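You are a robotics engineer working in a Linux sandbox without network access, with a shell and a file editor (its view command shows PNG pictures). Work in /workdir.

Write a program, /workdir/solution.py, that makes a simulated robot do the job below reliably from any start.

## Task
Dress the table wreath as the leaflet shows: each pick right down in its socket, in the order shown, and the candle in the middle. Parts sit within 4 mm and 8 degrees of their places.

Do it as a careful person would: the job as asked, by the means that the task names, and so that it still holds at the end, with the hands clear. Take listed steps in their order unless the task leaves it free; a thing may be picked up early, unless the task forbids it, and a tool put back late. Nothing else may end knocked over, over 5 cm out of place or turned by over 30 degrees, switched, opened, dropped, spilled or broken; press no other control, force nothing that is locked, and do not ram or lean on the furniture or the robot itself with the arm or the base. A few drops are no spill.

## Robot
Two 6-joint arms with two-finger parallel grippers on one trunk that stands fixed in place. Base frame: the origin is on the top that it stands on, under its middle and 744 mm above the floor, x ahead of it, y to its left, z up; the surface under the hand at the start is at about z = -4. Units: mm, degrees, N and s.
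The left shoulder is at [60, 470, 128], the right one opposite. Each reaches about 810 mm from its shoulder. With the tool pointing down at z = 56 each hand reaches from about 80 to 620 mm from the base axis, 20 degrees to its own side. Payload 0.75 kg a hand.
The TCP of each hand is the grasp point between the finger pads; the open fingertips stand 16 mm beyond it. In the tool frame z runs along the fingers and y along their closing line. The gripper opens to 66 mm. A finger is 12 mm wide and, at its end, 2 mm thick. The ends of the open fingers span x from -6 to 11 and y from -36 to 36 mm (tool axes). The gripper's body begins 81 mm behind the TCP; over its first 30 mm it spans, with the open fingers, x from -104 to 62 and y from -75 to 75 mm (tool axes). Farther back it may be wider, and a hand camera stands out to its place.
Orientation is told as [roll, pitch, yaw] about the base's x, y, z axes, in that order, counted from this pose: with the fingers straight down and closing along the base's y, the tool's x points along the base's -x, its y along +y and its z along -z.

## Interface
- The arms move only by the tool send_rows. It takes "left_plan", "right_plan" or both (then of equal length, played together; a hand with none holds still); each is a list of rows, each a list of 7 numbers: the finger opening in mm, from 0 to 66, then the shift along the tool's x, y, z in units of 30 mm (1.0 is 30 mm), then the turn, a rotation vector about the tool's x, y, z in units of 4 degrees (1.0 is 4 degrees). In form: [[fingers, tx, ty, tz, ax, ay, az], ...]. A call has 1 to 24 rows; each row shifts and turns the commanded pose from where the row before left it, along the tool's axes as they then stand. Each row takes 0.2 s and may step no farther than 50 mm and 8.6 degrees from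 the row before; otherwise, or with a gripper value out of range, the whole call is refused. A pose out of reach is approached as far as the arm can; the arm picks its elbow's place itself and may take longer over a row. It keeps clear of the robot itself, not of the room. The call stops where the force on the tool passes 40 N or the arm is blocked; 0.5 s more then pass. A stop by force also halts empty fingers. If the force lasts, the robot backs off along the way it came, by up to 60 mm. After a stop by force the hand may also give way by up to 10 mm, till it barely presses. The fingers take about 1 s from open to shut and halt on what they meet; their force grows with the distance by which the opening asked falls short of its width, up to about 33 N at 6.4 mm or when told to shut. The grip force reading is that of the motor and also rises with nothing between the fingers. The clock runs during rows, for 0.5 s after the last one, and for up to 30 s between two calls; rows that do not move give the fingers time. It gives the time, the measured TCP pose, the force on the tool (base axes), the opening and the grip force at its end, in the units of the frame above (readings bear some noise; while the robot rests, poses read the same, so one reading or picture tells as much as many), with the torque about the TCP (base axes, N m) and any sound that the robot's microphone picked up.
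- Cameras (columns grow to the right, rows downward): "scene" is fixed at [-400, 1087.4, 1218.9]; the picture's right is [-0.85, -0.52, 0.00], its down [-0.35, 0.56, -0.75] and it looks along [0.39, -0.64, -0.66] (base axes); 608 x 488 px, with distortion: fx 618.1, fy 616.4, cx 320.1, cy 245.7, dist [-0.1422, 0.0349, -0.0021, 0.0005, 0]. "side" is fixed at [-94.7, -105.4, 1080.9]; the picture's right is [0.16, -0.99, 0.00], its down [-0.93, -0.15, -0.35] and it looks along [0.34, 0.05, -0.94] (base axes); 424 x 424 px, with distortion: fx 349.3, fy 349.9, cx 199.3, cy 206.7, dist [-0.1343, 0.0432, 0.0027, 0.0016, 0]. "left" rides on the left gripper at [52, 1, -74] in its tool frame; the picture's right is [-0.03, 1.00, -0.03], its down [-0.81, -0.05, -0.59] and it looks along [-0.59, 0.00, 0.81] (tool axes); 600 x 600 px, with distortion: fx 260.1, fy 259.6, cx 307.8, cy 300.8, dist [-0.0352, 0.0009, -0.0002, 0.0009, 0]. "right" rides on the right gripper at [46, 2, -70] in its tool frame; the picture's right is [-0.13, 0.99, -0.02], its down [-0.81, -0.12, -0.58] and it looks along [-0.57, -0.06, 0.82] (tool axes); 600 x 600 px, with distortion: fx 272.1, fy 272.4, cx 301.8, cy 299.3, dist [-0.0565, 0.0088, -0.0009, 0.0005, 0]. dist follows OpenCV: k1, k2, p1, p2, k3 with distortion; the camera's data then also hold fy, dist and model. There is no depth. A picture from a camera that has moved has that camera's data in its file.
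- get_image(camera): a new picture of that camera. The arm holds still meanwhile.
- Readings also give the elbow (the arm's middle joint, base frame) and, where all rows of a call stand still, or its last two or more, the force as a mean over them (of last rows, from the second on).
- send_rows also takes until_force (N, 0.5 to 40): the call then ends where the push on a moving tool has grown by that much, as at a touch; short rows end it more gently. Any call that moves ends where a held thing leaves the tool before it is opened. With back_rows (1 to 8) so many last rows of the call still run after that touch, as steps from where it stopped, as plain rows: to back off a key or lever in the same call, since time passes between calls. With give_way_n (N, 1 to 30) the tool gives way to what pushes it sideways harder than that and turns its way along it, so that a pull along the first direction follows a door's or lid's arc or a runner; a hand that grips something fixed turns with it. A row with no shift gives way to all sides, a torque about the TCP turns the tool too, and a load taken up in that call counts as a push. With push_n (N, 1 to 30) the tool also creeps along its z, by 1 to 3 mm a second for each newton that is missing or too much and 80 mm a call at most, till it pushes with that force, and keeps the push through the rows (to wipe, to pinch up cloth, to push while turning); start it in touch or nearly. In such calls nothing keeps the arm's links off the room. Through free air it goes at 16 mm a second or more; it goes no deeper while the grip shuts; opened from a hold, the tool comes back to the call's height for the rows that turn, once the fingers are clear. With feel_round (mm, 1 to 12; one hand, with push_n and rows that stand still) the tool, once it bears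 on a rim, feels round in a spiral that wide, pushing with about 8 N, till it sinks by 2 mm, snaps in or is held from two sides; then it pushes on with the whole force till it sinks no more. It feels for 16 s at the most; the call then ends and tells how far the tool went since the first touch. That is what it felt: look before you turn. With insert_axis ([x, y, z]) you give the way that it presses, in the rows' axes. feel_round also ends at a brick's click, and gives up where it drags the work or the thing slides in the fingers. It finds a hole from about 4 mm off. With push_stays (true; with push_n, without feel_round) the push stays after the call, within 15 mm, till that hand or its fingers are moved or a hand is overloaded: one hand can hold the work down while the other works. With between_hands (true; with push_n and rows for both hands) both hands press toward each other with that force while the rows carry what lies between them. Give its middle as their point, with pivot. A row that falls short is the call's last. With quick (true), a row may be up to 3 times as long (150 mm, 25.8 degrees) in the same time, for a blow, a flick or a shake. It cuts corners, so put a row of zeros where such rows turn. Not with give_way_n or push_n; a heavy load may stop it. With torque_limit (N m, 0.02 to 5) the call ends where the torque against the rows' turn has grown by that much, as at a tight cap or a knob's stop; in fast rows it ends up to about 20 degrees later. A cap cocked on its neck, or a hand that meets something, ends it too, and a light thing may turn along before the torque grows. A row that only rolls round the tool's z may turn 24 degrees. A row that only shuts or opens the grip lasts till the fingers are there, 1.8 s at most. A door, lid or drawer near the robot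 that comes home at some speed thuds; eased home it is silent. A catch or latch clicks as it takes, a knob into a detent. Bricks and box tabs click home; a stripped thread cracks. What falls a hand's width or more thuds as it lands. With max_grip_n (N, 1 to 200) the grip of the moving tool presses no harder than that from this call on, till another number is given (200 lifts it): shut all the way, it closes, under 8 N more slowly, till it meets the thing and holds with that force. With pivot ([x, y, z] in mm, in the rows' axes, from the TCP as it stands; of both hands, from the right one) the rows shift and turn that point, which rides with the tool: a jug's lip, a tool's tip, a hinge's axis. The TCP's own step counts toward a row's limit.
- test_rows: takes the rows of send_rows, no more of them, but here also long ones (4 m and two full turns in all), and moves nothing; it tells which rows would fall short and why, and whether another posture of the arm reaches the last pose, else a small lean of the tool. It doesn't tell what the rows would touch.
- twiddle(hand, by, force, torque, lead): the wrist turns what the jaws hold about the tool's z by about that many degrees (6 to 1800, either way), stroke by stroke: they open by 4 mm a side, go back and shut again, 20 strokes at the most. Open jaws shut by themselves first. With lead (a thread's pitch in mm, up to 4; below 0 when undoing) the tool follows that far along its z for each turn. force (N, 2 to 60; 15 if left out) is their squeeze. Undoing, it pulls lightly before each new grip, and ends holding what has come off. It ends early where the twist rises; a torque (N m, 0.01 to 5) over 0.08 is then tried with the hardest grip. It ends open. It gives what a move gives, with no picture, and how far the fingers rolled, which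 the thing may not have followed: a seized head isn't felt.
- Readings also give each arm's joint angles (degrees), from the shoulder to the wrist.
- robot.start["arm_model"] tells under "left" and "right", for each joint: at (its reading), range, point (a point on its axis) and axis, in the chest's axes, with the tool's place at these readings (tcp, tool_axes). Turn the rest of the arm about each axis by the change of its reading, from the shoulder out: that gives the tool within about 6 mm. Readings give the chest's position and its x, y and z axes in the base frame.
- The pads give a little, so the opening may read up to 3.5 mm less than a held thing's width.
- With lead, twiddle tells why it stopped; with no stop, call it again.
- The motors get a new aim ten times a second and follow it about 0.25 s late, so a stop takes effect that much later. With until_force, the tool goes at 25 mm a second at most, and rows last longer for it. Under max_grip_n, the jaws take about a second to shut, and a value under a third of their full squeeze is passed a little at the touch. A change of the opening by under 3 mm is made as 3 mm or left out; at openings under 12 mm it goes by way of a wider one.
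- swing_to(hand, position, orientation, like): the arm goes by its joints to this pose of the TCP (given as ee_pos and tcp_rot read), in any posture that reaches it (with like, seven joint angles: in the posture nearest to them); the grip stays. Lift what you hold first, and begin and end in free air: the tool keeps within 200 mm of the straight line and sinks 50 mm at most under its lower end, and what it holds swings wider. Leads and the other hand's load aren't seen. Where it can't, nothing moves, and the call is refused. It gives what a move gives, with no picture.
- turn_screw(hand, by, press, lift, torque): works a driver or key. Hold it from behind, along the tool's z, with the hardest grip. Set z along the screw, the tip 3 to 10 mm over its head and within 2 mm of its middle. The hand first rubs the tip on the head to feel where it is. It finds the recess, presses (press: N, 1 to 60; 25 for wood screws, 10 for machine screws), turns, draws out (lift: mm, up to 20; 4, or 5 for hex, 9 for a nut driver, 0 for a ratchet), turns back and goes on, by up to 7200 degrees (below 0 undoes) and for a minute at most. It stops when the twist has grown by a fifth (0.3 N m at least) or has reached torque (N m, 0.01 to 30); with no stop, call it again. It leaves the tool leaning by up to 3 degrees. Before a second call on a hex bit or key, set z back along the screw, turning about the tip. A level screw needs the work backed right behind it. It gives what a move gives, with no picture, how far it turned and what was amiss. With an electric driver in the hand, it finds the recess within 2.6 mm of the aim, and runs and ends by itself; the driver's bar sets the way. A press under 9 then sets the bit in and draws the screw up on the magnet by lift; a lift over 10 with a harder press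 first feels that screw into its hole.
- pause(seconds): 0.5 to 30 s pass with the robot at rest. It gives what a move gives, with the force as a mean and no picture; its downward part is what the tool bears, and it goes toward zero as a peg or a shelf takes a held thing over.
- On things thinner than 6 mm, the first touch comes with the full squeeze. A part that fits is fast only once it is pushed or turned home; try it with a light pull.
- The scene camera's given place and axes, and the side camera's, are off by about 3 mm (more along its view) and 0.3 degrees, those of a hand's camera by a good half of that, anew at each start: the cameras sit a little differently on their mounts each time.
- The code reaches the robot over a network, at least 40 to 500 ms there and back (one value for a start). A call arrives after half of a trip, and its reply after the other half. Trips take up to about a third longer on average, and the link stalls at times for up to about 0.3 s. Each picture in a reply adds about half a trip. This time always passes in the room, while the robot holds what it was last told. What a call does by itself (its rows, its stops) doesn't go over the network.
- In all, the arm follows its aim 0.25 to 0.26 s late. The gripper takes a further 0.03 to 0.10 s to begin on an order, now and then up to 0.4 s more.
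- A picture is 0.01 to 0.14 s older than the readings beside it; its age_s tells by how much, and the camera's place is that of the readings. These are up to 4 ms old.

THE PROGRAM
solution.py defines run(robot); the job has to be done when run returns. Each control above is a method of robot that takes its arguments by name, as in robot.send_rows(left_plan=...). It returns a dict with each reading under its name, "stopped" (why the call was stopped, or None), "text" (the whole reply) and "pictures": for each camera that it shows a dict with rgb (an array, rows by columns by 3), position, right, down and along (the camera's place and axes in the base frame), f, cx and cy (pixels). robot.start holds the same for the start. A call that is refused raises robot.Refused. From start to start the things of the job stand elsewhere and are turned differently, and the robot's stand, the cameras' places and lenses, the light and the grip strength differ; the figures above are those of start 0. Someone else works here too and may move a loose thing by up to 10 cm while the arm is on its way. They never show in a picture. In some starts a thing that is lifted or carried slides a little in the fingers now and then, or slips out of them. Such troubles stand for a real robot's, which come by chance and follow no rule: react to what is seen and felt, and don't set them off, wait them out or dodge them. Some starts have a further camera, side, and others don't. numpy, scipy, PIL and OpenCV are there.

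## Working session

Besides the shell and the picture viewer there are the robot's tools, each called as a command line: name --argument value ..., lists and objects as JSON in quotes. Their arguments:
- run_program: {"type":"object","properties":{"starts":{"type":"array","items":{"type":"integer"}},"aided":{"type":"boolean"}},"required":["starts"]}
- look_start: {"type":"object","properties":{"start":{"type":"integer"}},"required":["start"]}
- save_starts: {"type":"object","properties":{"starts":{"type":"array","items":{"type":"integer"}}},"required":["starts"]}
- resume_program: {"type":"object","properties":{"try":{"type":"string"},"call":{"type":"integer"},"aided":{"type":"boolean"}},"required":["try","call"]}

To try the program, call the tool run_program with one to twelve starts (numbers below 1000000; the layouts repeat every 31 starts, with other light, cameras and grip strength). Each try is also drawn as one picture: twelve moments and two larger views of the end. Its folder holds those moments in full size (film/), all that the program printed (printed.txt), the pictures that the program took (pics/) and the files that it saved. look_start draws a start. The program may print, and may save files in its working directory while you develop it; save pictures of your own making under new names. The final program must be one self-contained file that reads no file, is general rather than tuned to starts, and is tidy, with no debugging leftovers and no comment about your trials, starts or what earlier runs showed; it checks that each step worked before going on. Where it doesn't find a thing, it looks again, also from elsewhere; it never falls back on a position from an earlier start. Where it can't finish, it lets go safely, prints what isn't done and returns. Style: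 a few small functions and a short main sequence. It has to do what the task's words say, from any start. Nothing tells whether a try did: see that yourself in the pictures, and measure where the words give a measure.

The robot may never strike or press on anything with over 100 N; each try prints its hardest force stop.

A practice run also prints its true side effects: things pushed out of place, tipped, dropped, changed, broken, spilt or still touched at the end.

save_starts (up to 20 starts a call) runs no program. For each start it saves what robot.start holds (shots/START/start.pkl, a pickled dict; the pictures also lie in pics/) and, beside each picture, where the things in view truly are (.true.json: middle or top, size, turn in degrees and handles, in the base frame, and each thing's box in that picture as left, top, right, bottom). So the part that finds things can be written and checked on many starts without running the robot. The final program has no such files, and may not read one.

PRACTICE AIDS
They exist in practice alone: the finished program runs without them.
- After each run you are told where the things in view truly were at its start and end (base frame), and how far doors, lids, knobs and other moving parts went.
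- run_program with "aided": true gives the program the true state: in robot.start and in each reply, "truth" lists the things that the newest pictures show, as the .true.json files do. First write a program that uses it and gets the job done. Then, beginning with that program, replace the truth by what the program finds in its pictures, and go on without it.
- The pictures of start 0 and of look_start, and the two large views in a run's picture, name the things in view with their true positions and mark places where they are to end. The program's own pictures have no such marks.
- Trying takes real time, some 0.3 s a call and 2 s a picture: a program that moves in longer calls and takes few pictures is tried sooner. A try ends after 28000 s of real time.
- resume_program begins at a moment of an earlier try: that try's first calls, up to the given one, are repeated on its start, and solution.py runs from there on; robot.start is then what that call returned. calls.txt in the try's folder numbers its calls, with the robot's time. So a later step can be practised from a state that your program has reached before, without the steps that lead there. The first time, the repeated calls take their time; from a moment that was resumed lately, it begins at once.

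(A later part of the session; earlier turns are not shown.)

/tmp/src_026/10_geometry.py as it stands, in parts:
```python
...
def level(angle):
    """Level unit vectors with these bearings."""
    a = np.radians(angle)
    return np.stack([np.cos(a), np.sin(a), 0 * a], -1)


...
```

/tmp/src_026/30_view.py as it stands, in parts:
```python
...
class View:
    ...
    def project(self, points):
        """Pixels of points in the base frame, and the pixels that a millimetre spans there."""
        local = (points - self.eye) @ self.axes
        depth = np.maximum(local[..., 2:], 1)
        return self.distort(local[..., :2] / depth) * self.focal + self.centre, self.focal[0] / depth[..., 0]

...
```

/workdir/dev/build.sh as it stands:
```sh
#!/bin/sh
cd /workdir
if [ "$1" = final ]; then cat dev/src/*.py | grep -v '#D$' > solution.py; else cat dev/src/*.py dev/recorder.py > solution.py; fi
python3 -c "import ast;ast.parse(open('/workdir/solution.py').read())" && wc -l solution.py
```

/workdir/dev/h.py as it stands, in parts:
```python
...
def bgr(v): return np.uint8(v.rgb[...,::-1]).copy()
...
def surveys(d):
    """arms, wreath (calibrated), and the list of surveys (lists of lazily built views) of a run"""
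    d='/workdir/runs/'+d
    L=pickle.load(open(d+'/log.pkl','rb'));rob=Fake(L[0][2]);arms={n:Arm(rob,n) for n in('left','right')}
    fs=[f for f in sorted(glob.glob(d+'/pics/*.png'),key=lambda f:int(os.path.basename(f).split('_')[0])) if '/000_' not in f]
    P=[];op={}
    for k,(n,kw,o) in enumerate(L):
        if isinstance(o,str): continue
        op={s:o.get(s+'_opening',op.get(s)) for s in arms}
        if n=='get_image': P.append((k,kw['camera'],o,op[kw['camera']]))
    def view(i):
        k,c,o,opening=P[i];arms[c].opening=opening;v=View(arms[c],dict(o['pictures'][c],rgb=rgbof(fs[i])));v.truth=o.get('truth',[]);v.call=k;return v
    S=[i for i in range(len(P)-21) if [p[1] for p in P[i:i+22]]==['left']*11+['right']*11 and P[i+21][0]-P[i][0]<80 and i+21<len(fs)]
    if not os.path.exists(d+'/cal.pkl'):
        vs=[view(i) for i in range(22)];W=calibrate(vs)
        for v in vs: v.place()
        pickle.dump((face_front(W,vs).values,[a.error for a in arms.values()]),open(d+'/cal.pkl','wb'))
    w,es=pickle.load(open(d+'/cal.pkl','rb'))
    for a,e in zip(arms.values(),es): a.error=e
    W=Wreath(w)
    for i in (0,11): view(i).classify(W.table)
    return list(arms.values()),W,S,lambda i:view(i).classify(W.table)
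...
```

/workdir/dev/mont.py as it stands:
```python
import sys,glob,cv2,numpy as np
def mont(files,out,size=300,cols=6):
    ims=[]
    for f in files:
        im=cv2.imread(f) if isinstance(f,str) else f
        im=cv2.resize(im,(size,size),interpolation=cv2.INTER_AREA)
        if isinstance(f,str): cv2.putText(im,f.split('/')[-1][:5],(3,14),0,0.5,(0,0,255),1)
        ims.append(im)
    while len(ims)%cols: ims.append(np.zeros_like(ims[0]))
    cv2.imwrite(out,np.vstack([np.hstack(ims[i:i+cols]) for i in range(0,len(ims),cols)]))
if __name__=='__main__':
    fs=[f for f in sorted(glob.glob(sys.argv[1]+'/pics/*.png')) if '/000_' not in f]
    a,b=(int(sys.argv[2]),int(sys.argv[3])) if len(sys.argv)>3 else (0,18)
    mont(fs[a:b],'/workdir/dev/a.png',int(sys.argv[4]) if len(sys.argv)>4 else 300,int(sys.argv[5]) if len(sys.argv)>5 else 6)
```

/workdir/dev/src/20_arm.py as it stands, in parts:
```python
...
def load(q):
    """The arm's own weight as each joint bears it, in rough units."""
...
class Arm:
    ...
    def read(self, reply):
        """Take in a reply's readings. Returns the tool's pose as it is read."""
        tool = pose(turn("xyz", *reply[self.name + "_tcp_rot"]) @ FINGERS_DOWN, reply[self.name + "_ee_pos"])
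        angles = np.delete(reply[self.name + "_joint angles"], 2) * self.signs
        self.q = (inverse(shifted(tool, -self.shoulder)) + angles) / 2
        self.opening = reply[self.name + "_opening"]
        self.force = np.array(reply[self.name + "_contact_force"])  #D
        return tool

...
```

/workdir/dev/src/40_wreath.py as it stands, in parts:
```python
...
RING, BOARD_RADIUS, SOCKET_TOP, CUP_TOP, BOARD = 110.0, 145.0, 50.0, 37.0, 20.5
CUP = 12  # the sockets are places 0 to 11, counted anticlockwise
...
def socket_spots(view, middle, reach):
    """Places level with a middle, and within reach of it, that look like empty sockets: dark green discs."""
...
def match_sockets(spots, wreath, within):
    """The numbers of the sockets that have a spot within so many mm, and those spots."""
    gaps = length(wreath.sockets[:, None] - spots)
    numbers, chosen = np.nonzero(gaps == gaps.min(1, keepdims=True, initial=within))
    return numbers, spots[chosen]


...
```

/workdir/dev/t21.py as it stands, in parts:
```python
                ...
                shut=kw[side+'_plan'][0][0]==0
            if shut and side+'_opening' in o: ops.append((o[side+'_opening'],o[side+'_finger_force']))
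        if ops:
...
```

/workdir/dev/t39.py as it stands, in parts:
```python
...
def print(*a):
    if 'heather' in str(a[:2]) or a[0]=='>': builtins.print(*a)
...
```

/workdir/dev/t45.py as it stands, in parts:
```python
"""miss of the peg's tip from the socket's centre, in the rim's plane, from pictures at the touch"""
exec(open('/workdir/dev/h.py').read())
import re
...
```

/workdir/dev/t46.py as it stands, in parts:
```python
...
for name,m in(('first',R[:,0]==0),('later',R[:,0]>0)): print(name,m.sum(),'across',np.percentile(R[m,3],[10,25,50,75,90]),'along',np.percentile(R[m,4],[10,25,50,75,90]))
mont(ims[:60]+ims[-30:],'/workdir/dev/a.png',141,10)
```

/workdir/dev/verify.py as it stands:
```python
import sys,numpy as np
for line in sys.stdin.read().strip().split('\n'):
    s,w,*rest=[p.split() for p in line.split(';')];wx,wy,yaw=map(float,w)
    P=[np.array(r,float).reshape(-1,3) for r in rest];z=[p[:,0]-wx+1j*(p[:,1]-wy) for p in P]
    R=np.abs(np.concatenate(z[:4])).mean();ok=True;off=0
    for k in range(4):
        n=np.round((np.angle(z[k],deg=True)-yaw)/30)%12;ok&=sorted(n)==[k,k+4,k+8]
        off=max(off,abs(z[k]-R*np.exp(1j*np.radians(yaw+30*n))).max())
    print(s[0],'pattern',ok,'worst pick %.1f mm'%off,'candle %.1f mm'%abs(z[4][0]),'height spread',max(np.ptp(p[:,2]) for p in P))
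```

run_program --starts '[375,406,407,408,409,410,412,414]'

```text
start 375: the program ran to its end; ended at 1393 s after 857 calls; force stops 0; side effects: none; picture: runs/046_start375/film.png
truly, at the start (base frame, mm): straw wreath middle [321.0, -18.0, 24.0], turned -105.0 degrees; pumpkin pick middle [264.0, -425.0, 32.0], turned 79.0 degrees; pine cone pick middle [112.0, -273.0, 15.0], turned 45.0 degrees; gourd pick middle [387.0, 284.0, 37.0], turned 42.0 degrees; heather pick middle [387.0, -229.0, 50.0], turned 48.0 degrees; pumpkin pick middle [313.0, -309.0, 35.0], turned 66.0 degrees; pine cone pick middle [366.0, 209.0, 44.0], turned 64.0 degrees; gourd pick middle [279.0, 415.0, 33.0], turned -109.0 degrees; heather pick middle [386.0, 158.0, 24.0], turned -168.0 degrees; pumpkin pick middle [386.0, -309.0, 35.0], turned 58.0 degrees; pine cone pick middle [582.0, 258.0, 15.0], turned -91.0 degrees; gourd pick middle [295.0, 228.0, 37.0], turned -18.0 degrees; heather pick middle [316.0, -228.0, 50.0], turned -19.0 degrees; pillar candle middle [157.0, -171.0, 39.0], turned 109.0 degrees; pick holder middle [313.0, -269.0, 13.0], turned -90.0 degrees; pick holder middle [377.0, 246.0, 13.0], turned -106.0 degrees
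truly, at the end (base frame, mm): straw wreath middle [321.0, -18.0, 24.0], turned -105.0 degrees; pumpkin pick middle [245.0, 58.0, 51.0], turned 14.0 degrees; pine cone pick middle [347.0, -122.0, 60.0], turned 82.0 degrees; gourd pick middle [396.0, -94.0, 53.0], turned 77.0 degrees; heather pick middle [424.0, -45.0, 65.0], turned 159.0 degrees; pumpkin pick middle [293.0, -123.0, 51.0], turned -92.0 degrees; pine cone pick middle [397.0, 57.0, 60.0], turned 146.0 degrees; gourd pick middle [216.0, -46.0, 53.0], turned 66.0 degrees; heather pick middle [245.0, -95.0, 65.0], turned -74.0 degrees; pumpkin pick middle [424.0, 9.0, 51.0], turned 35.0 degrees; pine cone pick middle [217.0, 10.0, 60.0], turned -46.0 degrees; gourd pick middle [349.0, 85.0, 53.0], turned -48.0 degrees; heather pick middle [294.0, 87.0, 65.0], turned -116.0 degrees; pillar candle middle [321.0, -19.0, 58.0], turned 49.0 degrees; pick holder middle [313.0, -269.0, 13.0], turned -90.0 degrees; pick holder middle [377.0, 246.0, 13.0], turned -106.0 degrees
Done: the wreath is dressed.

start 406: the program ran to its end; ended at 1233 s after 866 calls; force stops 0; side effects: none; picture: runs/046_start406/film.png
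truly, at the start (base frame, mm): straw wreath middle [321.0, -18.0, 24.0], turned -105.0 degrees; pumpkin pick middle [264.0, -425.0, 32.0], turned 79.0 degrees; pine cone pick middle [112.0, -273.0, 15.0], turned 45.0 degrees; gourd pick middle [387.0, 284.0, 37.0], turned 42.0 degrees; heather pick middle [387.0, -229.0, 50.0], turned 48.0 degrees; pumpkin pick middle [313.0, -309.0, 35.0], turned 66.0 degrees; pine cone pick middle [366.0, 209.0, 44.0], turned 64.0 degrees; gourd pick middle [279.0, 415.0, 33.0], turned -109.0 degrees; heather pick middle [386.0, 158.0, 24.0], turned -168.0 degrees; pumpkin pick middle [386.0, -309.0, 35.0], turned 58.0 degrees; pine cone pick middle [582.0, 258.0, 15.0], turned -91.0 degrees; gourd pick middle [295.0, 228.0, 37.0], turned -18.0 degrees; heather pick middle [316.0, -228.0, 50.0], turned -19.0 degrees; pillar candle middle [157.0, -171.0, 39.0], turned 109.0 degrees; pick holder middle [313.0, -269.0, 13.0], turned -90.0 degrees; pick holder middle [377.0, 246.0, 13.0], turned -106.0 degrees
truly, at the end (base frame, mm): straw wreath middle [318.0, -25.0, 24.0], turned -104.0 degrees; pumpkin pick middle [421.0, 5.0, 51.0], turned 83.0 degrees; pine cone pick middle [348.0, -130.0, 60.0], turned 91.0 degrees; gourd pick middle [215.0, -55.0, 53.0], turned 74.0 degrees; heather pick middle [424.0, -51.0, 65.0], turned 159.0 degrees; pumpkin pick middle [240.0, 48.0, 51.0], turned -13.0 degrees; pine cone pick middle [392.0, 51.0, 60.0], turned 152.0 degrees; gourd pick middle [344.0, 79.0, 53.0], turned 171.0 degrees; heather pick middle [243.0, -102.0, 65.0], turned -24.0 degrees; pumpkin pick middle [292.0, -129.0, 51.0], turned -98.0 degrees; pine cone pick middle [214.0, 0.0, 60.0], turned -52.0 degrees;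 gourd pick middle [396.0, -99.0, 53.0], turned -107.0 degrees; heather pick middle [287.0, 76.0, 65.0], turned -109.0 degrees; pillar candle middle [317.0, -26.0, 58.0], turned 66.0 degrees; pick holder middle [313.0, -269.0, 13.0], turned -90.0 degrees; pick holder middle [377.0, 247.0, 13.0], turned -106.0 degrees
Done: the wreath is dressed.

start 407: the program ran to its end; ended at 904 s after 738 calls; force stops 0; side effects: none; picture: runs/046_start407/film.png
truly, at the start (base frame, mm): straw wreath middle [286.0, -52.0, 23.0], turned -113.0 degrees; pumpkin pick middle [309.0, 260.0, 35.0], turned 44.0 degrees; pine cone pick middle [77.0, -294.0, 13.0], turned -81.0 degrees; gourd pick middle [282.0, -357.0, 36.0], turned -12.0 degrees; heather pick middle [473.0, -338.0, 9.0], turned -12.0 degrees; pumpkin pick middle [263.0, 191.0, 35.0], turned 88.0 degrees; pine cone pick middle [245.0, 303.0, 44.0], turned 37.0 degrees; gourd pick middle [214.0, -267.0, 36.0], turned 122.0 degrees; heather pick middle [476.0, 158.0, 9.0], turned -177.0 degrees; pumpkin pick middle [369.0, -450.0, 31.0], turned 75.0 degrees; pine cone pick middle [478.0, 281.0, 13.0], turned 119.0 degrees; gourd pick middle [198.0, 235.0, 36.0], turned -16.0 degrees; heather pick middle [293.0, -278.0, 50.0], turned -16.0 degrees; pillar candle middle [291.0, -484.0, 38.0], turned -100.0 degrees; pick holder middle [286.0, 225.0, 11.0], turned -125.0 degrees; pick holder middle [287.0, -316.0, 11.0], turned -96.0 degrees
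truly, at the end (base frame, mm): straw wreath middle [286.0, -52.0, 23.0], turned -113.0 degrees; pumpkin pick middle [216.0, 38.0, 51.0], turned 64.0 degrees; pine cone pick middle [300.0, -164.0, 60.0], turned 33.0 degrees; gourd pick middle [174.0, -66.0, 53.0], turned -17.0 degrees; heather pick middle [196.0, -122.0, 66.0], turned -140.0 degrees; pumpkin pick middle [399.0, -37.0, 51.0], turned 166.0 degrees; pine cone pick middle [376.0, 16.0, 60.0], turned 141.0 degrees; gourd pick middle [355.0, -141.0, 53.0], turned 141.0 degrees; heather pick middle [270.0, 60.0, 66.0], turned 95.0 degrees; pumpkin pick middle [242.0, -156.0, 51.0], turned 154.0 degrees; pine cone pick middle [181.0, -8.0, 60.0], turned -53.0 degrees; gourd pick middle [328.0, 53.0, 53.0], turned -80.0 degrees; heather pick middle [389.0, -96.0, 66.0], turned -43.0 degrees; pillar candle middle [286.0, -53.0, 59.0], turned -79.0 degrees; pick holder middle [287.0, -317.0, 11.0], turned -96.0 degrees; pick holder middle [285.0, 226.0, 11.0], turned -125.0 degrees
Done: the wreath is dressed.

start 408: the program ran to its end; ended at 959 s after 762 calls; force stops 0; side effects: none; picture: runs/046_start408/film.png
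truly, at the start (base frame, mm): straw wreath middle [342.0, 2.0, 16.0], turned -111.0 degrees; pumpkin pick middle [162.0, 316.0, 24.0], turned -165.0 degrees; pine cone pick middle [226.0, -439.0, 6.0], turned -171.0 degrees; gourd pick middle [453.0, 249.0, 30.0], turned 155.0 degrees; heather pick middle [437.0, -235.0, 44.0], turned 26.0 degrees; pumpkin pick middle [354.0, -315.0, 29.0], turned 115.0 degrees; pine cone pick middle [376.0, 257.0, 37.0], turned 25.0 degrees; gourd pick middle [122.0, -83.0, 26.0], turned -100.0 degrees; heather pick middle [529.0, 238.0, 44.0], turned -176.0 degrees; pumpkin pick middle [540.0, 323.0, 29.0], turned -152.0 degrees; pine cone pick middle [431.0, -320.0, 37.0], turned 171.0 degrees; gourd pick middle [462.0, 331.0, 30.0], turned 174.0 degrees; heather pick middle [360.0, -229.0, 44.0], turned -2.0 degrees; pillar candle middle [139.0, -320.0, 32.0], turned 120.0 degrees; pick holder middle [356.0, -273.0, 4.0], turned -94.0 degrees; pick holder middle [457.0, 290.0, 4.0], turned -96.0 degrees
truly, at the end (base frame, mm): straw wreath middle [342.0, 2.0, 16.0], turned -111.0 degrees; pumpkin pick middle [270.0, 91.0, 45.0], turned -135.0 degrees; pine cone pick middle [431.0, 75.0, 54.0], turned 113.0 degrees; gourd pick middle [229.0, -15.0, 47.0], turned 130.0 degrees; heather pick middle [450.0, -39.0, 60.0], turned 135.0 degrees; pumpkin pick middle [300.0, -104.0, 45.0], turned 30.0 degrees; pine cone pick middle [235.0, 45.0, 54.0], turned -144.0 degrees; gourd pick middle [413.0, -87.0, 47.0], turned 108.0 degrees; heather pick middle [323.0, 114.0, 60.0], turned 174.0 degrees; pumpkin pick middle [454.0, 19.0, 45.0], turned -151.0 degrees; pine cone pick middle [359.0, -111.0, 54.0], turned 75.0 degrees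; gourd pick middle [383.0, 108.0, 47.0], turned -91.0 degrees; heather pick middle [252.0, -68.0, 60.0], turned 12.0 degrees; pillar candle middle [342.0, 1.0, 52.0], turned 55.0 degrees; pick holder middle [356.0, -273.0, 4.0], turned -94.0 degrees; pick holder middle [457.0, 290.0, 4.0], turned -96.0 degrees
Done: the wreath is dressed.

start 409: the program ran to its end; ended at 1005 s after 717 calls; force stops 0; side effects: none; picture: runs/046_start409/film.png
truly, at the start (base frame, mm): straw wreath middle [250.0, -81.0, 22.0], turned -75.0 degrees; pumpkin pick middle [84.0, 285.0, 30.0], turned 42.0 degrees; pine cone pick middle [400.0, -351.0, 43.0], turned 95.0 degrees; gourd pick middle [246.0, 243.0, 36.0], turned -73.0 degrees; heather pick middle [388.0, -268.0, 50.0], turned 40.0 degrees; pumpkin pick middle [325.0, 251.0, 34.0], turned -176.0 degrees; pine cone pick middle [256.0, 160.0, 43.0], turned -106.0 degrees; gourd pick middle [58.0, -258.0, 32.0], turned -2.0 degrees; heather pick middle [331.0, 168.0, 50.0], turned -164.0 degrees; pumpkin pick middle [246.0, -378.0, 34.0], turned 153.0 degrees; pine cone pick middle [323.0, -364.0, 43.0], turned -5.0 degrees; gourd pick middle [67.0, 193.0, 32.0], turned 95.0 degrees; heather pick middle [311.0, -284.0, 50.0], turned 0.0 degrees; pillar candle middle [166.0, -377.0, 38.0], turned -136.0 degrees; pick holder middle [316.0, -323.0, 10.0], turned -80.0 degrees; leaflet middle [536.0, 7.0, 125.0], turned -78.0 degrees
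truly, at the end (base frame, mm): straw wreath middle [250.0, -81.0, 22.0], turned -75.0 degrees; pumpkin pick middle [139.0, -52.0, 51.0], turned 102.0 degrees; pine cone pick middle [139.0, -111.0, 60.0], turned 84.0 degrees; gourd pick middle [168.0, -163.0, 53.0], turned -15.0 degrees; heather pick middle [363.0, -52.0, 66.0], turned 21.0 degrees; pumpkin pick middle [331.0, -1.0, 51.0], turned -99.0 degrees; pine cone pick middle [280.0, 30.0, 60.0], turned -142.0 degrees; gourd pick middle [361.0, -112.0, 53.0], turned -84.0 degrees; heather pick middle [169.0, -1.0, 66.0], turned 40.0 degrees; pumpkin pick middle [280.0, -193.0, 51.0], turned 37.0 degrees; pine cone pick middle [331.0, -164.0, 60.0], turned -118.0 degrees; gourd pick middle [221.0, 30.0, 53.0], turned 123.0 degrees; heather pick middle [221.0, -192.0, 66.0], turned 15.0 degrees; pillar candle middle [251.0, -82.0, 59.0], turned 153.0 degrees; pick holder middle [315.0, -323.0, 10.0], turned -80.0 degrees; pick holder middle [251.0, 201.0, 10.0], turned -84.0 degrees
Done: the wreath is dressed.

start 410: the program ran to its end; ended at 1219 s after 855 calls; force stops 0; side effects: none; picture: runs/046_start410/film.png
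truly, at the start (base frame, mm): straw wreath middle [285.0, -6.0, 20.0], turned 78.0 degrees; pumpkin pick middle [106.0, 174.0, 27.0], turned -4.0 degrees; pine cone pick middle [267.0, -295.0, 40.0], turned -29.0 degrees; gourd pick middle [451.0, 331.0, 33.0], turned 93.0 degrees; heather pick middle [421.0, -239.0, 46.0], turned 22.0 degrees; pumpkin pick middle [412.0, -317.0, 31.0], turned -67.0 degrees; pine cone pick middle [389.0, 293.0, 40.0], turned 116.0 degrees; gourd pick middle [115.0, 319.0, 29.0], turned -27.0 degrees; heather pick middle [490.0, 263.0, 46.0], turned -139.0 degrees; pumpkin pick middle [429.0, 226.0, 31.0], turned -3.0 degrees; pine cone pick middle [339.0, -306.0, 40.0], turned 127.0 degrees; gourd pick middle [205.0, -417.0, 29.0], turned -165.0 degrees; heather pick middle [349.0, -226.0, 46.0], turned -18.0 degrees; pillar candle middle [97.0, -236.0, 34.0], turned -164.0 degrees; pick holder middle [345.0, -267.0, 9.0], turned -98.0 degrees; pick holder middle [409.0, 260.0, 9.0], turned -59.0 degrees
truly, at the end (base frame, mm): straw wreath middle [285.0, -6.0, 20.0], turned 78.0 degrees; pumpkin pick middle [387.0, 27.0, 47.0], turned 62.0 degrees; pine cone pick middle [180.0, 17.0, 55.0], turned -70.0 degrees; gourd pick middle [309.0, 99.0, 49.0], turned -178.0 degrees; heather pick middle [253.0, 98.0, 61.0], turned -48.0 degrees; pumpkin pick middle [262.0, -110.0, 47.0], turned 153.0 degrees; pine cone pick middle [357.0, 73.0, 55.0], turned -160.0 degrees; gourd pick middle [183.0, -38.0, 49.0], turned -164.0 degrees; heather pick middle [212.0, -86.0, 61.0], turned 82.0 degrees; pumpkin pick middle [205.0, 67.0, 47.0], turned -177.0 degrees; pine cone pick middle [317.0, -108.0, 55.0], turned -6.0 degrees; gourd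 pick middle [365.0, -78.0, 49.0], turned 110.0 degrees; heather pick middle [391.0, -30.0, 61.0], turned 123.0 degrees; pillar candle middle [285.0, -7.0, 54.0], turned 128.0 degrees; pick holder middle [345.0, -267.0, 9.0], turned -98.0 degrees; pick holder middle [409.0, 260.0, 9.0], turned -59.0 degrees
Done: the wreath is dressed.

start 412: the program ran to its end; ended at 962 s after 753 calls; force stops 0; side effects: none; picture: runs/046_start412/film.png
truly, at the start (base frame, mm): straw wreath middle [322.0, -24.0, 16.0], turned -89.0 degrees; pumpkin pick middle [231.0, 423.0, 23.0], turned 3.0 degrees; pine cone pick middle [190.0, -309.0, 8.0], turned 126.0 degrees; gourd pick middle [401.0, 277.0, 28.0], turned 123.0 degrees; heather pick middle [497.0, -180.0, 4.0], turned 23.0 degrees; pumpkin pick middle [318.0, 217.0, 27.0], turned 3.0 degrees; pine cone pick middle [332.0, 290.0, 35.0], turned -42.0 degrees; gourd pick middle [580.0, -168.0, 25.0], turned -13.0 degrees; heather pick middle [383.0, 204.0, 40.0], turned 168.0 degrees; pumpkin pick middle [148.0, 170.0, 23.0], turned -48.0 degrees; pine cone pick middle [343.0, -287.0, 35.0], turned 19.0 degrees; gourd pick middle [152.0, -240.0, 25.0], turned -171.0 degrees; heather pick middle [339.0, -211.0, 40.0], turned -5.0 degrees; pillar candle middle [401.0, -383.0, 30.0], turned -111.0 degrees; pick holder middle [325.0, 254.0, 5.0], turned -101.0 degrees; pick holder middle [340.0, -250.0, 5.0], turned -85.0 degrees
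truly, at the end (base frame, mm): straw wreath middle [322.0, -24.0, 16.0], turned -89.0 degrees; pumpkin pick middle [232.0, 26.0, 42.0], turned 137.0 degrees; pine cone pick middle [220.0, -25.0, 50.0], turned -164.0 degrees; gourd pick middle [320.0, 79.0, 43.0], turned -102.0 degrees; heather pick middle [425.0, -21.0, 55.0], turned -145.0 degrees; pumpkin pick middle [411.0, 29.0, 42.0], turned -83.0 degrees; pine cone pick middle [373.0, 66.0, 50.0], turned 53.0 degrees; gourd pick middle [235.0, -76.0, 43.0], turned 20.0 degrees; heather pick middle [269.0, 65.0, 55.0], turned 137.0 degrees; pumpkin pick middle [325.0, -127.0, 42.0], turned -144.0 degrees; pine cone pick middle [375.0, -112.0, 50.0], turned -88.0 degrees; gourd pick middle [412.0, -74.0, 43.0], turned -51.0 degrees; heather pick middle [274.0, -113.0, 55.0], turned -121.0 degrees; pillar candle middle [321.0, -24.0, 48.0], turned -93.0 degrees; pick holder middle [325.0, 254.0, 5.0], turned -101.0 degrees; pick holder middle [340.0, -250.0, 5.0], turned -85.0 degrees
Done: the wreath is dressed.

start 414: the program ran to its end; ended at 1418 s after 835 calls; force stops 0; side effects: none; picture: runs/046_start414/film.png
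truly, at the start (base frame, mm): straw wreath middle [357.0, -28.0, 23.0], turned -79.0 degrees; pumpkin pick middle [79.0, -127.0, 31.0], turned 100.0 degrees; pine cone pick middle [93.0, -247.0, 14.0], turned 94.0 degrees; gourd pick middle [319.0, 199.0, 36.0], turned -93.0 degrees; heather pick middle [406.0, -250.0, 49.0], turned 23.0 degrees; pumpkin pick middle [324.0, -318.0, 35.0], turned 88.0 degrees; pine cone pick middle [398.0, -327.0, 43.0], turned -34.0 degrees; gourd pick middle [272.0, -453.0, 32.0], turned -20.0 degrees; heather pick middle [451.0, 179.0, 10.0], turned -33.0 degrees; pumpkin pick middle [323.0, 277.0, 35.0], turned -115.0 degrees; pine cone pick middle [535.0, 247.0, 14.0], turned 49.0 degrees; gourd pick middle [98.0, 91.0, 32.0], turned 159.0 degrees; heather pick middle [333.0, -237.0, 49.0], turned -17.0 degrees; pillar candle middle [322.0, 383.0, 38.0], turned 10.0 degrees; pick holder middle [321.0, 238.0, 12.0], turned -93.0 degrees; pick holder middle [329.0, -279.0, 12.0], turned -97.0 degrees
truly, at the end (base frame, mm): straw wreath middle [357.0, -28.0, 23.0], turned -79.0 degrees; pumpkin pick middle [438.0, 44.0, 50.0], turned 150.0 degrees; pine cone pick middle [251.0, -49.0, 59.0], turned -163.0 degrees; gourd pick middle [336.0, 78.0, 52.0], turned -104.0 degrees; heather pick middle [322.0, -130.0, 65.0], turned -101.0 degrees; pumpkin pick middle [378.0, -133.0, 50.0], turned 96.0 degrees; pine cone pick middle [429.0, -109.0, 59.0], turned -134.0 degrees; gourd pick middle [460.0, -62.0, 52.0], turned -23.0 degrees; heather pick middle [465.0, -7.0, 65.0], turned 17.0 degrees; pumpkin pick middle [255.0, 6.0, 50.0], turned 64.0 degrees; pine cone pick middle [392.0, 75.0, 59.0], turned 63.0 degrees; gourd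 pick middle [276.0, -99.0, 52.0], turned 147.0 degrees; heather pick middle [286.0, 52.0, 65.0], turned 56.0 degrees; pillar candle middle [357.0, -27.0, 57.0], turned -162.0 degrees; pick holder middle [329.0, -279.0, 12.0], turned -97.0 degrees; pick holder middle [321.0, 238.0, 12.0], turned -93.0 degrees
Done: the wreath is dressed.
```

```bash
cd /workdir && sh dev/build.sh final && python3 - <<'E'
import glob,re,numpy as np,collections
cnt=collections.Counter()
for f in sorted(glob.glob('runs/046*/out.txt')):
    row=[]
    for blk in open(f).read().split('MOVE ')[1:]:
        h=blk.split('\n')[0]
        if 'None' in h or 'follow' not in blk: continue
        r=[float(x) for x in re.findall(r'RETRY (\S+)',blk)];cnt[len(r)]+=1
        if r: row.append(h[:2]+('L' if 'left' in h else 'R')+str(r))
    print(f[5:-8],*row,[l.strip() for l in open(f) if 'Trouble' in l])
print(sorted(cnt.items()))
E
python3 dev/verify.py <<'E'
375;321 -18 -105;245 58 51 293 -123 51 424 9 51;347 -122 60 397 57 60 217 10 60;396 -94 53 216 -46 53 349 85 53;424 -45 65 245 -95 65 294 87 65;321 -19 58
406;318 -25 -104;421 5 51 240 48 51 292 -129 51;348 -130 60 392 51 60 214 0 60;215 -55 53 344 79 53 396 -99 53;424 -51 65 243 -102 65 287 76 65;317 -26 58
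407;286 -52 -113;216 38 51 399 -37 51 242 -156 51;300 -164 60 376 16 60 181 -8 60;174 -66 53 355 -141 53 328 53 53;196 -122 66 270 60 66 389 -96 66;286 -53 59
408;342 2 -111;270 91 45 300 -104 45 454 19 45;431 75 54 235 45 54 359 -111 54;229 -15 47 413 -87 47 383 108 47;450 -39 60 323 114 60 252 -68 60;342 1 52
409;250 -81 -75;139 -52 51 331 -1 51 280 -193 51;139 -111 60 280 30 60 331 -164 60;168 -163 53 361 -112 53 221 30 53;363 -52 66 169 -1 66 221 -192 66;251 -82 59
410;285 -6 258;387 27 47 262 -110 47 205 67 47;180 17 55 357 73 55 317 -108 55;309 99 49 183 -38 49 365 -78 49;253 98 61 212 -86 61 391 -30 61;285 -7 54
412;322 -24 -89;232 26 42 411 29 42 325 -127 42;220 -25 50 373 66 50 375 -112 50;320 79 43 235 -76 43 412 -74 43;425 -21 55 269 65 55 274 -113 55;321 -24 48
414;357 -28 -79;438 44 50 378 -133 50 255 6 50;251 -49 59 429 -109 59 392 75 59;336 78 52 460 -62 52 276 -99 52;322 -130 65 465 -7 65 286 52 65;357 -27 57
E
grep -n "MOVE\|follow\|RETRY\|Trouble" runs/046_start406/out.txt
```

```text
1255 solution.py
046_start375 puR[2.6] goL[3.4] piL[5.8] piR[2.0] heR[4.0] []
046_start406 ['Trouble: the heather has left the hand.']
046_start407 goL[3.8] []
046_start408 piL[-0.0] []
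046_start409 []
046_start410 puL[1.7, 0.9] goR[3.0] piL[2.3] heR[4.7, 2.2] []
046_start412 []
046_start414 heR[3.8] []
[(0, 93), (1, 10), (2, 2)]
375 pattern True worst pick 1.8 mm candle 1.0 mm height spread 0.0
406 pattern True worst pick 2.6 mm candle 1.4 mm height spread 0.0
407 pattern True worst pick 2.4 mm candle 1.0 mm height spread 0.0
408 pattern True worst pick 2.3 mm candle 1.0 mm height spread 0.0
409 pattern True worst pick 2.0 mm candle 1.4 mm height spread 0.0
410 pattern True worst pick 2.1 mm candle 1.0 mm height spread 0.0
412 pattern True worst pick 2.0 mm candle 1.0 mm height spread 0.0
414 pattern True worst pick 1.9 mm candle 1.0 mm height spread 0.0
9:MOVE pumpkin right -> 4 lean 33 cost 2 call 75
22:      follow [4 7 8] [-0.4  0.5  0. ] 0.02 [0.1 1.4 1.7]
39:MOVE pumpkin right -> 0 lean 33 cost 4 call 117
52:      follow [0 3] [ 0.3 -0.2  0. ] 0.03 [0.  0.6]
69:MOVE pumpkin right -> 8 lean 33 cost 4 call 160
82:      follow [3 8 9] [0.5 0.1 0. ] -0.04 [0.7 0.4 0.1]
99:MOVE candle right -> 12 lean 33 cost 1 call 203
112:      follow [ 5  6  9 10] [-0.6 -0.4  0. ] -0.12 [0.4 0.5 0.1 0.1]
131:MOVE gourd left -> 6 lean 33 cost 2 call 247
144:      follow [3 5 6] [-0.   0.4  0. ] 0.0 [0.5 0.1 0. ]
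161:MOVE gourd left -> 10 lean 33 cost 3 call 290
174:      follow [ 1 10 11] [ 0.5 -1.2  0. ] 0.16 [0.2 0.  0.1]
191:MOVE gourd left -> 2 lean 33 cost 4 call 332
204:      follow [1 2 3] [-0.1  0.6  0. ] -0.1 [0.3 0.1 0.1]
223:MOVE pine cone left -> 5 lean 33 cost 2 call 376
236:      follow [3 5] [-0.2 -0.1  0. ] 0.03 [0.1 0. ]
253:MOVE pine cone left -> 9 lean 46 cost 9 call 418
266:      follow [ 9 11] [ 0.2 -0.6  0. ] -0.1 [0.  0.3]
283:MOVE pine cone right -> 1 lean 39 cost 11 call 463
296:      follow [1 3] [0.1 1.  0. ] 0.04 [0.  0.4]
315:MOVE heather right -> 3 lean 33 cost 1 call 510
328:      follow [3 9] [-0.4  0.2  0. ] 0.02 [0.  1.1]
346:MOVE heather right -> 7 lean 33 cost 1 call 553
360:      follow [7] [ 0.5 -0.1  0. ] 0.0 [0.]
378:MOVE heather left -> None lean 108 cost 70 call 597
381:MOVE heather left -> None lean 99 cost 72 call 608
397:MOVE heather left -> 11 lean 33 cost 2 call 638
411:      follow [11] [-0.2 -0.6  0. ] 0.0 [0.]
422:Trouble: the heather has left the hand.
430:MOVE heather right -> 11 lean 33 cost 2 call 752
443:      follow [11] [-0.7 -7.2  0. ] 0.0 [0.]
```

```bash
cd /workdir && sed -n 376,462p runs/046_start406/out.txt
```

```text
    left [-0.8  0.4  0.1] [0.  0.1 1. ] 0.59 
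  costs [[999.0]]
MOVE heather left -> None lean 108 cost 70 call 597
    close [ 0.7  0.3 -0.1] [ 0.7 -0.7 -0.2] 0.62 
  costs [[999.0]]
MOVE heather left -> None lean 99 cost 72 call 608
    close [-0.9  1.1 -1. ] [ 0.7 -0.7 -0.1] 0.63 
      step [ 0.1 -0.3 -0.6] 
      step [-0.3  0.2 -0.4] 
      step [ 0.1 -0.   0.2] 
      step [ 0.   0.1 -0.4] 
    at [-0.7  0.4  0.4]
      step [ 0.1  0.5 -0. ] 
    gripped 34.71195973258418
      step [1.  0.  0.4] 
      step [-0.5 -0.   0.3] 
      step [ 0.2 -0.2  0.1] 
      step [-0.2  0.5 -0.6] [ 1.5 -1.   2.9]
      step [-0.2  0.6 -0.6] [ 1.1 -0.9  3.2]
    left [-0.6  1.  -0.5] [-0.2 -0.9  0.4] 0.3 
  costs [[1.6]]
MOVE heather left -> 11 lean 33 cost 2 call 638
      route 9 2.5 20
    close [-5.1  6.2 -2.5] [-0.4 -0.9  0.3] 0.41 
      step [0.6 0.1 0.1] 
      step [-0.  -0.8  0.2] 
      step [-0.6 -0.1 -0.1] 
      step [-0.1  0.4 -0.4] 
    at [ 2.9 -0.9  2.6]
      step [-0.2  0.7 -0.6] 
    gripped 31.94729037335181
      held [-1.3  0.5  2.7] [40.2  2.2 65.4] moved [0.6 0.8 1.7] 0.66 pic115
      step [-0.2  0.6 -1.8] 
      step [0.2 0.1 2.2] 
      step [ 0.2 -0.8  2.1] 
      follow [11] [-0.2 -0.6  0. ] 0.0 [0.]
      held [-1.6  0.2  2.4] [39.5  2.3 65.4] moved [-0.7  0.1 -0. ] 0.67 pic116
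      step [-0.2  0.7 -0.9] 
      step [-0.1  0.3 -2.1] 
      step [0.3 0.4 0.2] 
      step [ 0.4 -0.1  0. ] 
      step [-0.7 -0.8  1.1] [ 2.  -3.6  3. ]
      step [-0.6  0.4 -1.1] [ 1.2 -4.1  3. ]
      step [-0.3 -0.3  0.5] [ 1.  -3.5  2.4]
      step [-0.2  0.4 -0.7] [ 1.7 -2.5  2.8]
      step [ 1.1 -1.6  1. ] [ 6.1 -5.4  9.7]
Trouble: the heather has left the hand.
  white [0.2 0.1 0.7]
  found pumpkin [([421.0, 2.0, 62.0], 4, 0.78), ([289.0, -128.0, 62.0], 2, 0.79), ([242.0, 53.0, 62.0], 0, 0.76)]
  found candle [([318.0, -25.0, 57.0], 0, 0.64)]
  found gourd [([346.0, 79.0, 63.0], 1, 0.78), ([214.0, -52.0, 63.0], 2, 0.71), ([393.0, -100.0, 63.0], 1, 0.78)]
  found pine cone [([394.0, 51.0, 74.0], 2, 0.71), ([214.0, 4.0, 74.0], 5, 0.71), ([345.0, -129.0, 73.0], 1, 0.73)]
  found heather [([423.0, -49.0, 93.0], 4, 0.67), ([286.0, 81.0, 94.0], 4, 0.65), ([242.0, -113.0, 107.0], 9, 0.59)]
  costs [[1.5]]
MOVE heather right -> 11 lean 33 cost 2 call 752
    close [-0.2 -0.9  0.1] [-0.  -0.2  1. ] 0.66 
      step [ 0.2 -0.5 -0.9] 
      step [ 0.1 -0.  -0.2] 
      step [ 0.4 -0.2 -0.2] 
      step [-0.2 -0.4 -0.3] 
    at [-0.8 -0.2 -0.4]
      step [ 0.   0.3 -0.4] 
    gripped 33.89279844095977
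      held [1.3 0.4 0.6] [41.3  4.7 64.2] moved [-0.1  5.   1.1] 0.76 pic142
      step [ 0.2 -0.2 -0.4] 
      step [ 0.6  0.  -0.2] 
      step [-0.1  0.3 -0.5] 
      follow [11] [-0.7 -7.2  0. ] 0.0 [0.]
      held [1.7 0.9 0.7] [41.1  4.4 64.6] moved [-0.2 -0.3  0.5] 0.6 pic143
      step [-0.4  0.5 -0.4] 
      step [ 0.1 -0.2 -0.1] 
      step [0.3 0.1 0.1] 
      step [0.  0.2 0.2] 
      step [-0.5  0.   0.3] [0.7 0.5 3.2]
      step [-0.1  0.4  0.4] [0.4 0.9 2.9]
      step [-0.3  0.5  1.1] [0.7 0.4 3.7]
      step [-0.1  0.5  0.6] [1.4 0.8 2.9]
      step [-0.5  0.   0.3] [0.3 0.2 2.1]
      step [-0.   0.2 -0.2] [ 0.6 -0.1  2.5]
      step [-0.1  0.5 -0.2] [-0.2  0.9  2.6]
      step [-0.4  0.1 -0.3] [0.3 1.9 3.7]
      held [1.5 1.  0.8] [42.4  4.5 63.8] moved [ 1.2 -0.2 -0.4] 0.51 pic144
    left [ 0.3 -0.2 -0.6] [-0.  0.  1.] 0.59 
  white [0.2 0.1 0.7]
  found pumpkin [([289.0, -134.0, 62.0], 2, 0.83), ([419.0, -0.0, 62.0], 8, 0.74), ([238.0, 44.0, 62.0], 7, 0.64)]
  found candle [([315.0, -30.0, 57.0], 0, 0.65)]
  found gourd [([393.0, -104.0, 63.0], 0, 0.74), ([342.0, 75.0, 63.0], 0, 0.76), ([212.0, -59.0, 63.0], 5, 0.71)]
```

```bash
cd /workdir && cat > dev/t47.py <<'E'
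exec(open('/workdir/dev/h.py').read())
L=pickle.load(open('/workdir/runs/046_start406/log.pkl','rb'))
for s,rng in(('left',range(670,682)),('right',range(762,776))):
  for k in rng:
    n,kw,o=L[k]
    if s+'_ee_pos' in o: print(k,n,o['t'],o[s+'_ee_pos'],o[s+'_contact_force'],o[s+'_opening'],o[s+'_finger_force'],o.get('sound',''))
  print()
arms,W,S,view=surveys('046_start406');ims=[]
for i in (116,139,140,141,142,143):
    v=view(i);n,sp=match_sockets(socket_spots(v,W.middle,155),W,15);print(i,n,sp-W.sockets[n])
    im=bgr(v)
    for p in v.project(W.seats[CUP]+BOARD_RADIUS*W.scale*level(np.arange(0,360,2.)))[0]: cv2.circle(im,tuple(np.int32(np.clip(p,-999,999))),1,(0,0,255),-1)
    cv2.putText(im,str(i),(5,590),0,1,(0,0,255),2);ims.append(im)
mont(ims,'/workdir/dev/a.png',480,3)
E
python3 dev/t47.py
```

```text
670 swing_to 941.5 [244.9, -93.5, 123.2] [2.0, -3.6, 3.0] 30.8 15.1 
671 swing_to 942.4 [245.0, -92.4, 118.0] [1.2, -4.1, 3.0] 30.8 15.3 
672 swing_to 943.3 [245.1, -92.8, 116.6] [1.0, -3.5, 2.4] 30.8 14.7 
673 swing_to 944.3 [245.1, -92.1, 112.5] [1.7, -2.5, 2.8] 30.8 14.7 
674 swing_to 945.2 [246.4, -93.2, 111.2] [6.1, -5.4, 9.7] 30.4 13.2 
675 swing_to 946.6 [250.6, -88.6, 101.1] [0.4, 4.2, 0.4] 12.1 4.1 
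676 send_rows 948.1 [247.9, -89.5, 101.0] [-0.4, 3.8, 1.5] 24.2 0.1 
677 send_rows 950.0 [255.7, -74.2, 120.7] [6.1, -10.9, -0.3] 24.2 0.1 
678 send_rows 955.3 [262.3, 470.0, 288.0] [4.8, 0.4, 4.4] 24.2 0.0 
679 swing_to 956.2 [260.5, 470.7, 286.6] [4.7, 0.6, 4.2] 24.2 0.0 
680 send_rows 958.3 [260.2, 470.8, 286.4] [1.3, -0.6, -0.2] 62.4 0.1 
681 send_rows 961.8 [303.6, 364.8, 330.3] [-4.0, 3.5, -5.5] 62.4 0.0 

762 swing_to 1090.0 [254.4, -110.8, 126.0] [2.0, -0.1, 2.7] 62.4 0.1 
763 swing_to 1090.9 [251.7, -107.5, 121.4] [1.0, 0.3, 4.0] 62.4 0.0 
765 swing_to 1092.2 [250.8, -105.7, 120.3] [-4.5, -4.2, -0.1] 62.4 0.1 
766 send_rows 1095.5 [251.3, -105.0, 120.5] [-2.9, -2.3, 0.8] 33.1 7.9 
767 send_rows 1098.1 [249.0, -106.0, 171.6] [0.0, 0.1, -4.3] 33.1 5.7 
768 send_rows 1103.7 [135.6, -138.5, 125.4] [0.2, -0.7, 2.5] 33.1 13.9 
769 swing_to 1104.6 [135.7, -138.5, 122.7] [-0.3, -3.2, -0.8] 33.1 15.0 
771 send_rows 1109.4 [243.3, -90.3, 172.0] [-5.3, -4.6, -2.9] 33.1 14.4 
772 swing_to 1110.3 [243.4, -90.1, 172.2] [-6.0, -4.6, -1.8] 33.1 14.6 
773 swing_to 1111.2 [243.6, -89.5, 171.1] [1.0, 0.7, 2.9] 33.1 14.4 
774 swing_to 1112.1 [243.9, -90.6, 163.5] [0.4, 1.5, 2.5] 33.1 13.9 
775 swing_to 1113.0 [244.6, -90.8, 157.8] [1.2, 0.7, 3.6] 33.1 14.2 

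grain -110.87515
116 [11] [[-0.04 -0.18  0.  ]]
139 [] []
140 [11] [[-0.07 -1.87  0.  ]]
141 [11] [[ 0.24 -2.7   0.  ]]
142 [] []
143 [11] [[-1.04 -9.05  0.  ]]
```

View /workdir/dev/a.png

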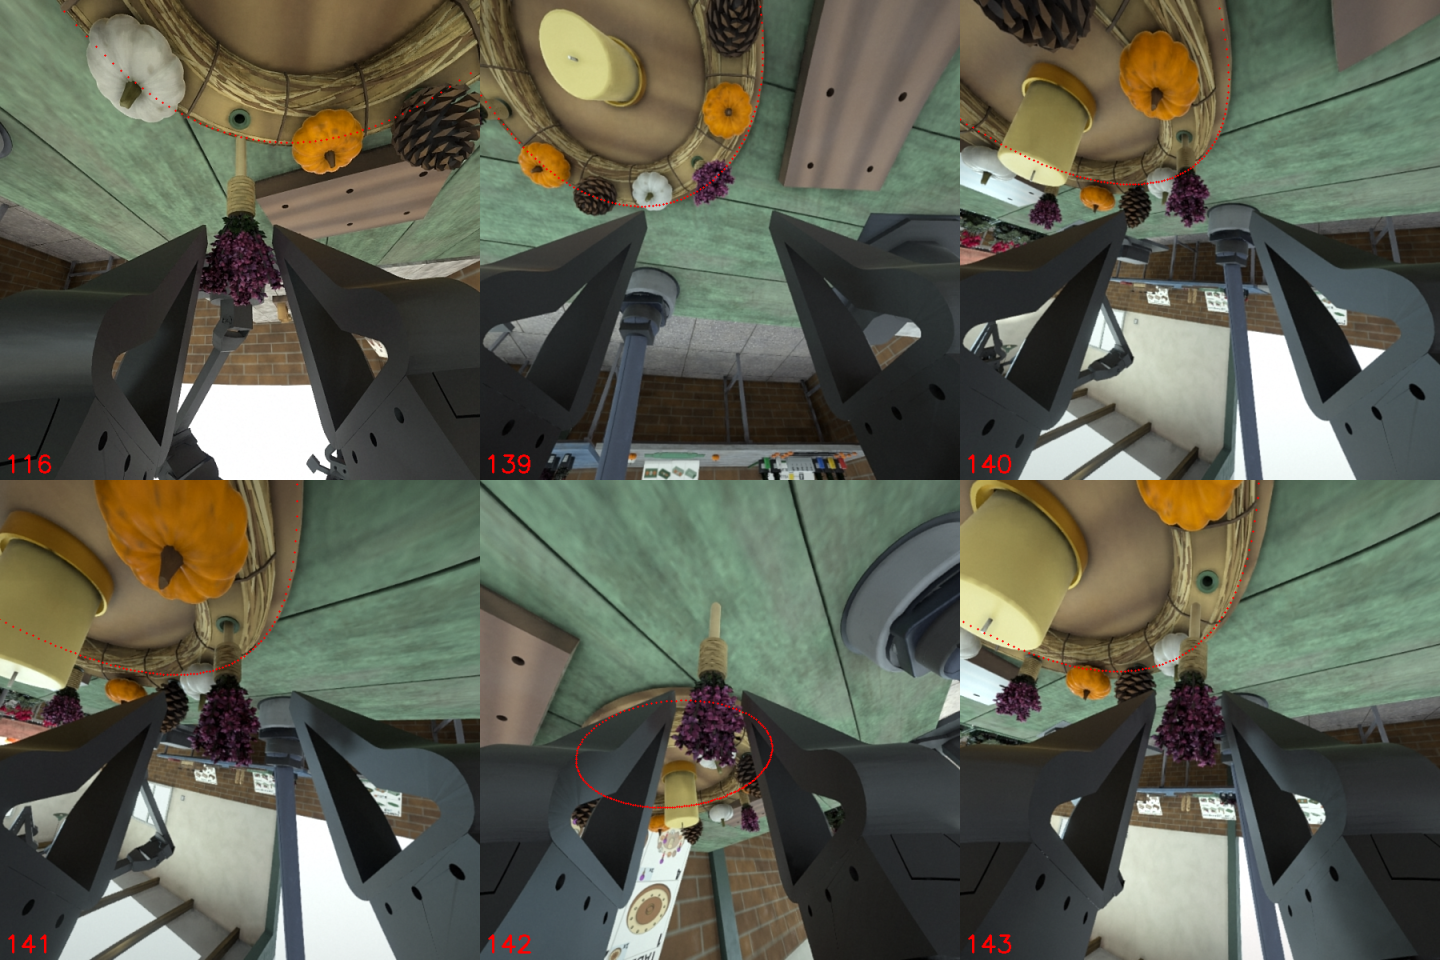

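```bash
cd /workdir && sh dev/build.sh final && cp solution.py dev/final_047.py && diff dev/final_043.py solution.py; grep -c "#D\|REC\|pickle" solution.py
```

```text
1255 solution.py
1147c1147
<     low = 0  # how much lower than it looked the rim was felt to be
---
>     low = 1.2  # how much lower than it looks the rim is taken to be; each touch corrects it
1159c1159
<         mouth = mouth + (mouth - view.eye) * low / (view.eye - mouth)[2] + 0.3 * attempt * level(137.0 * attempt)
---
>         mouth = mouth + (mouth - view.eye) * low / (view.eye - mouth)[2] + 0.15 * attempt * level(137.0 * attempt)
0
```

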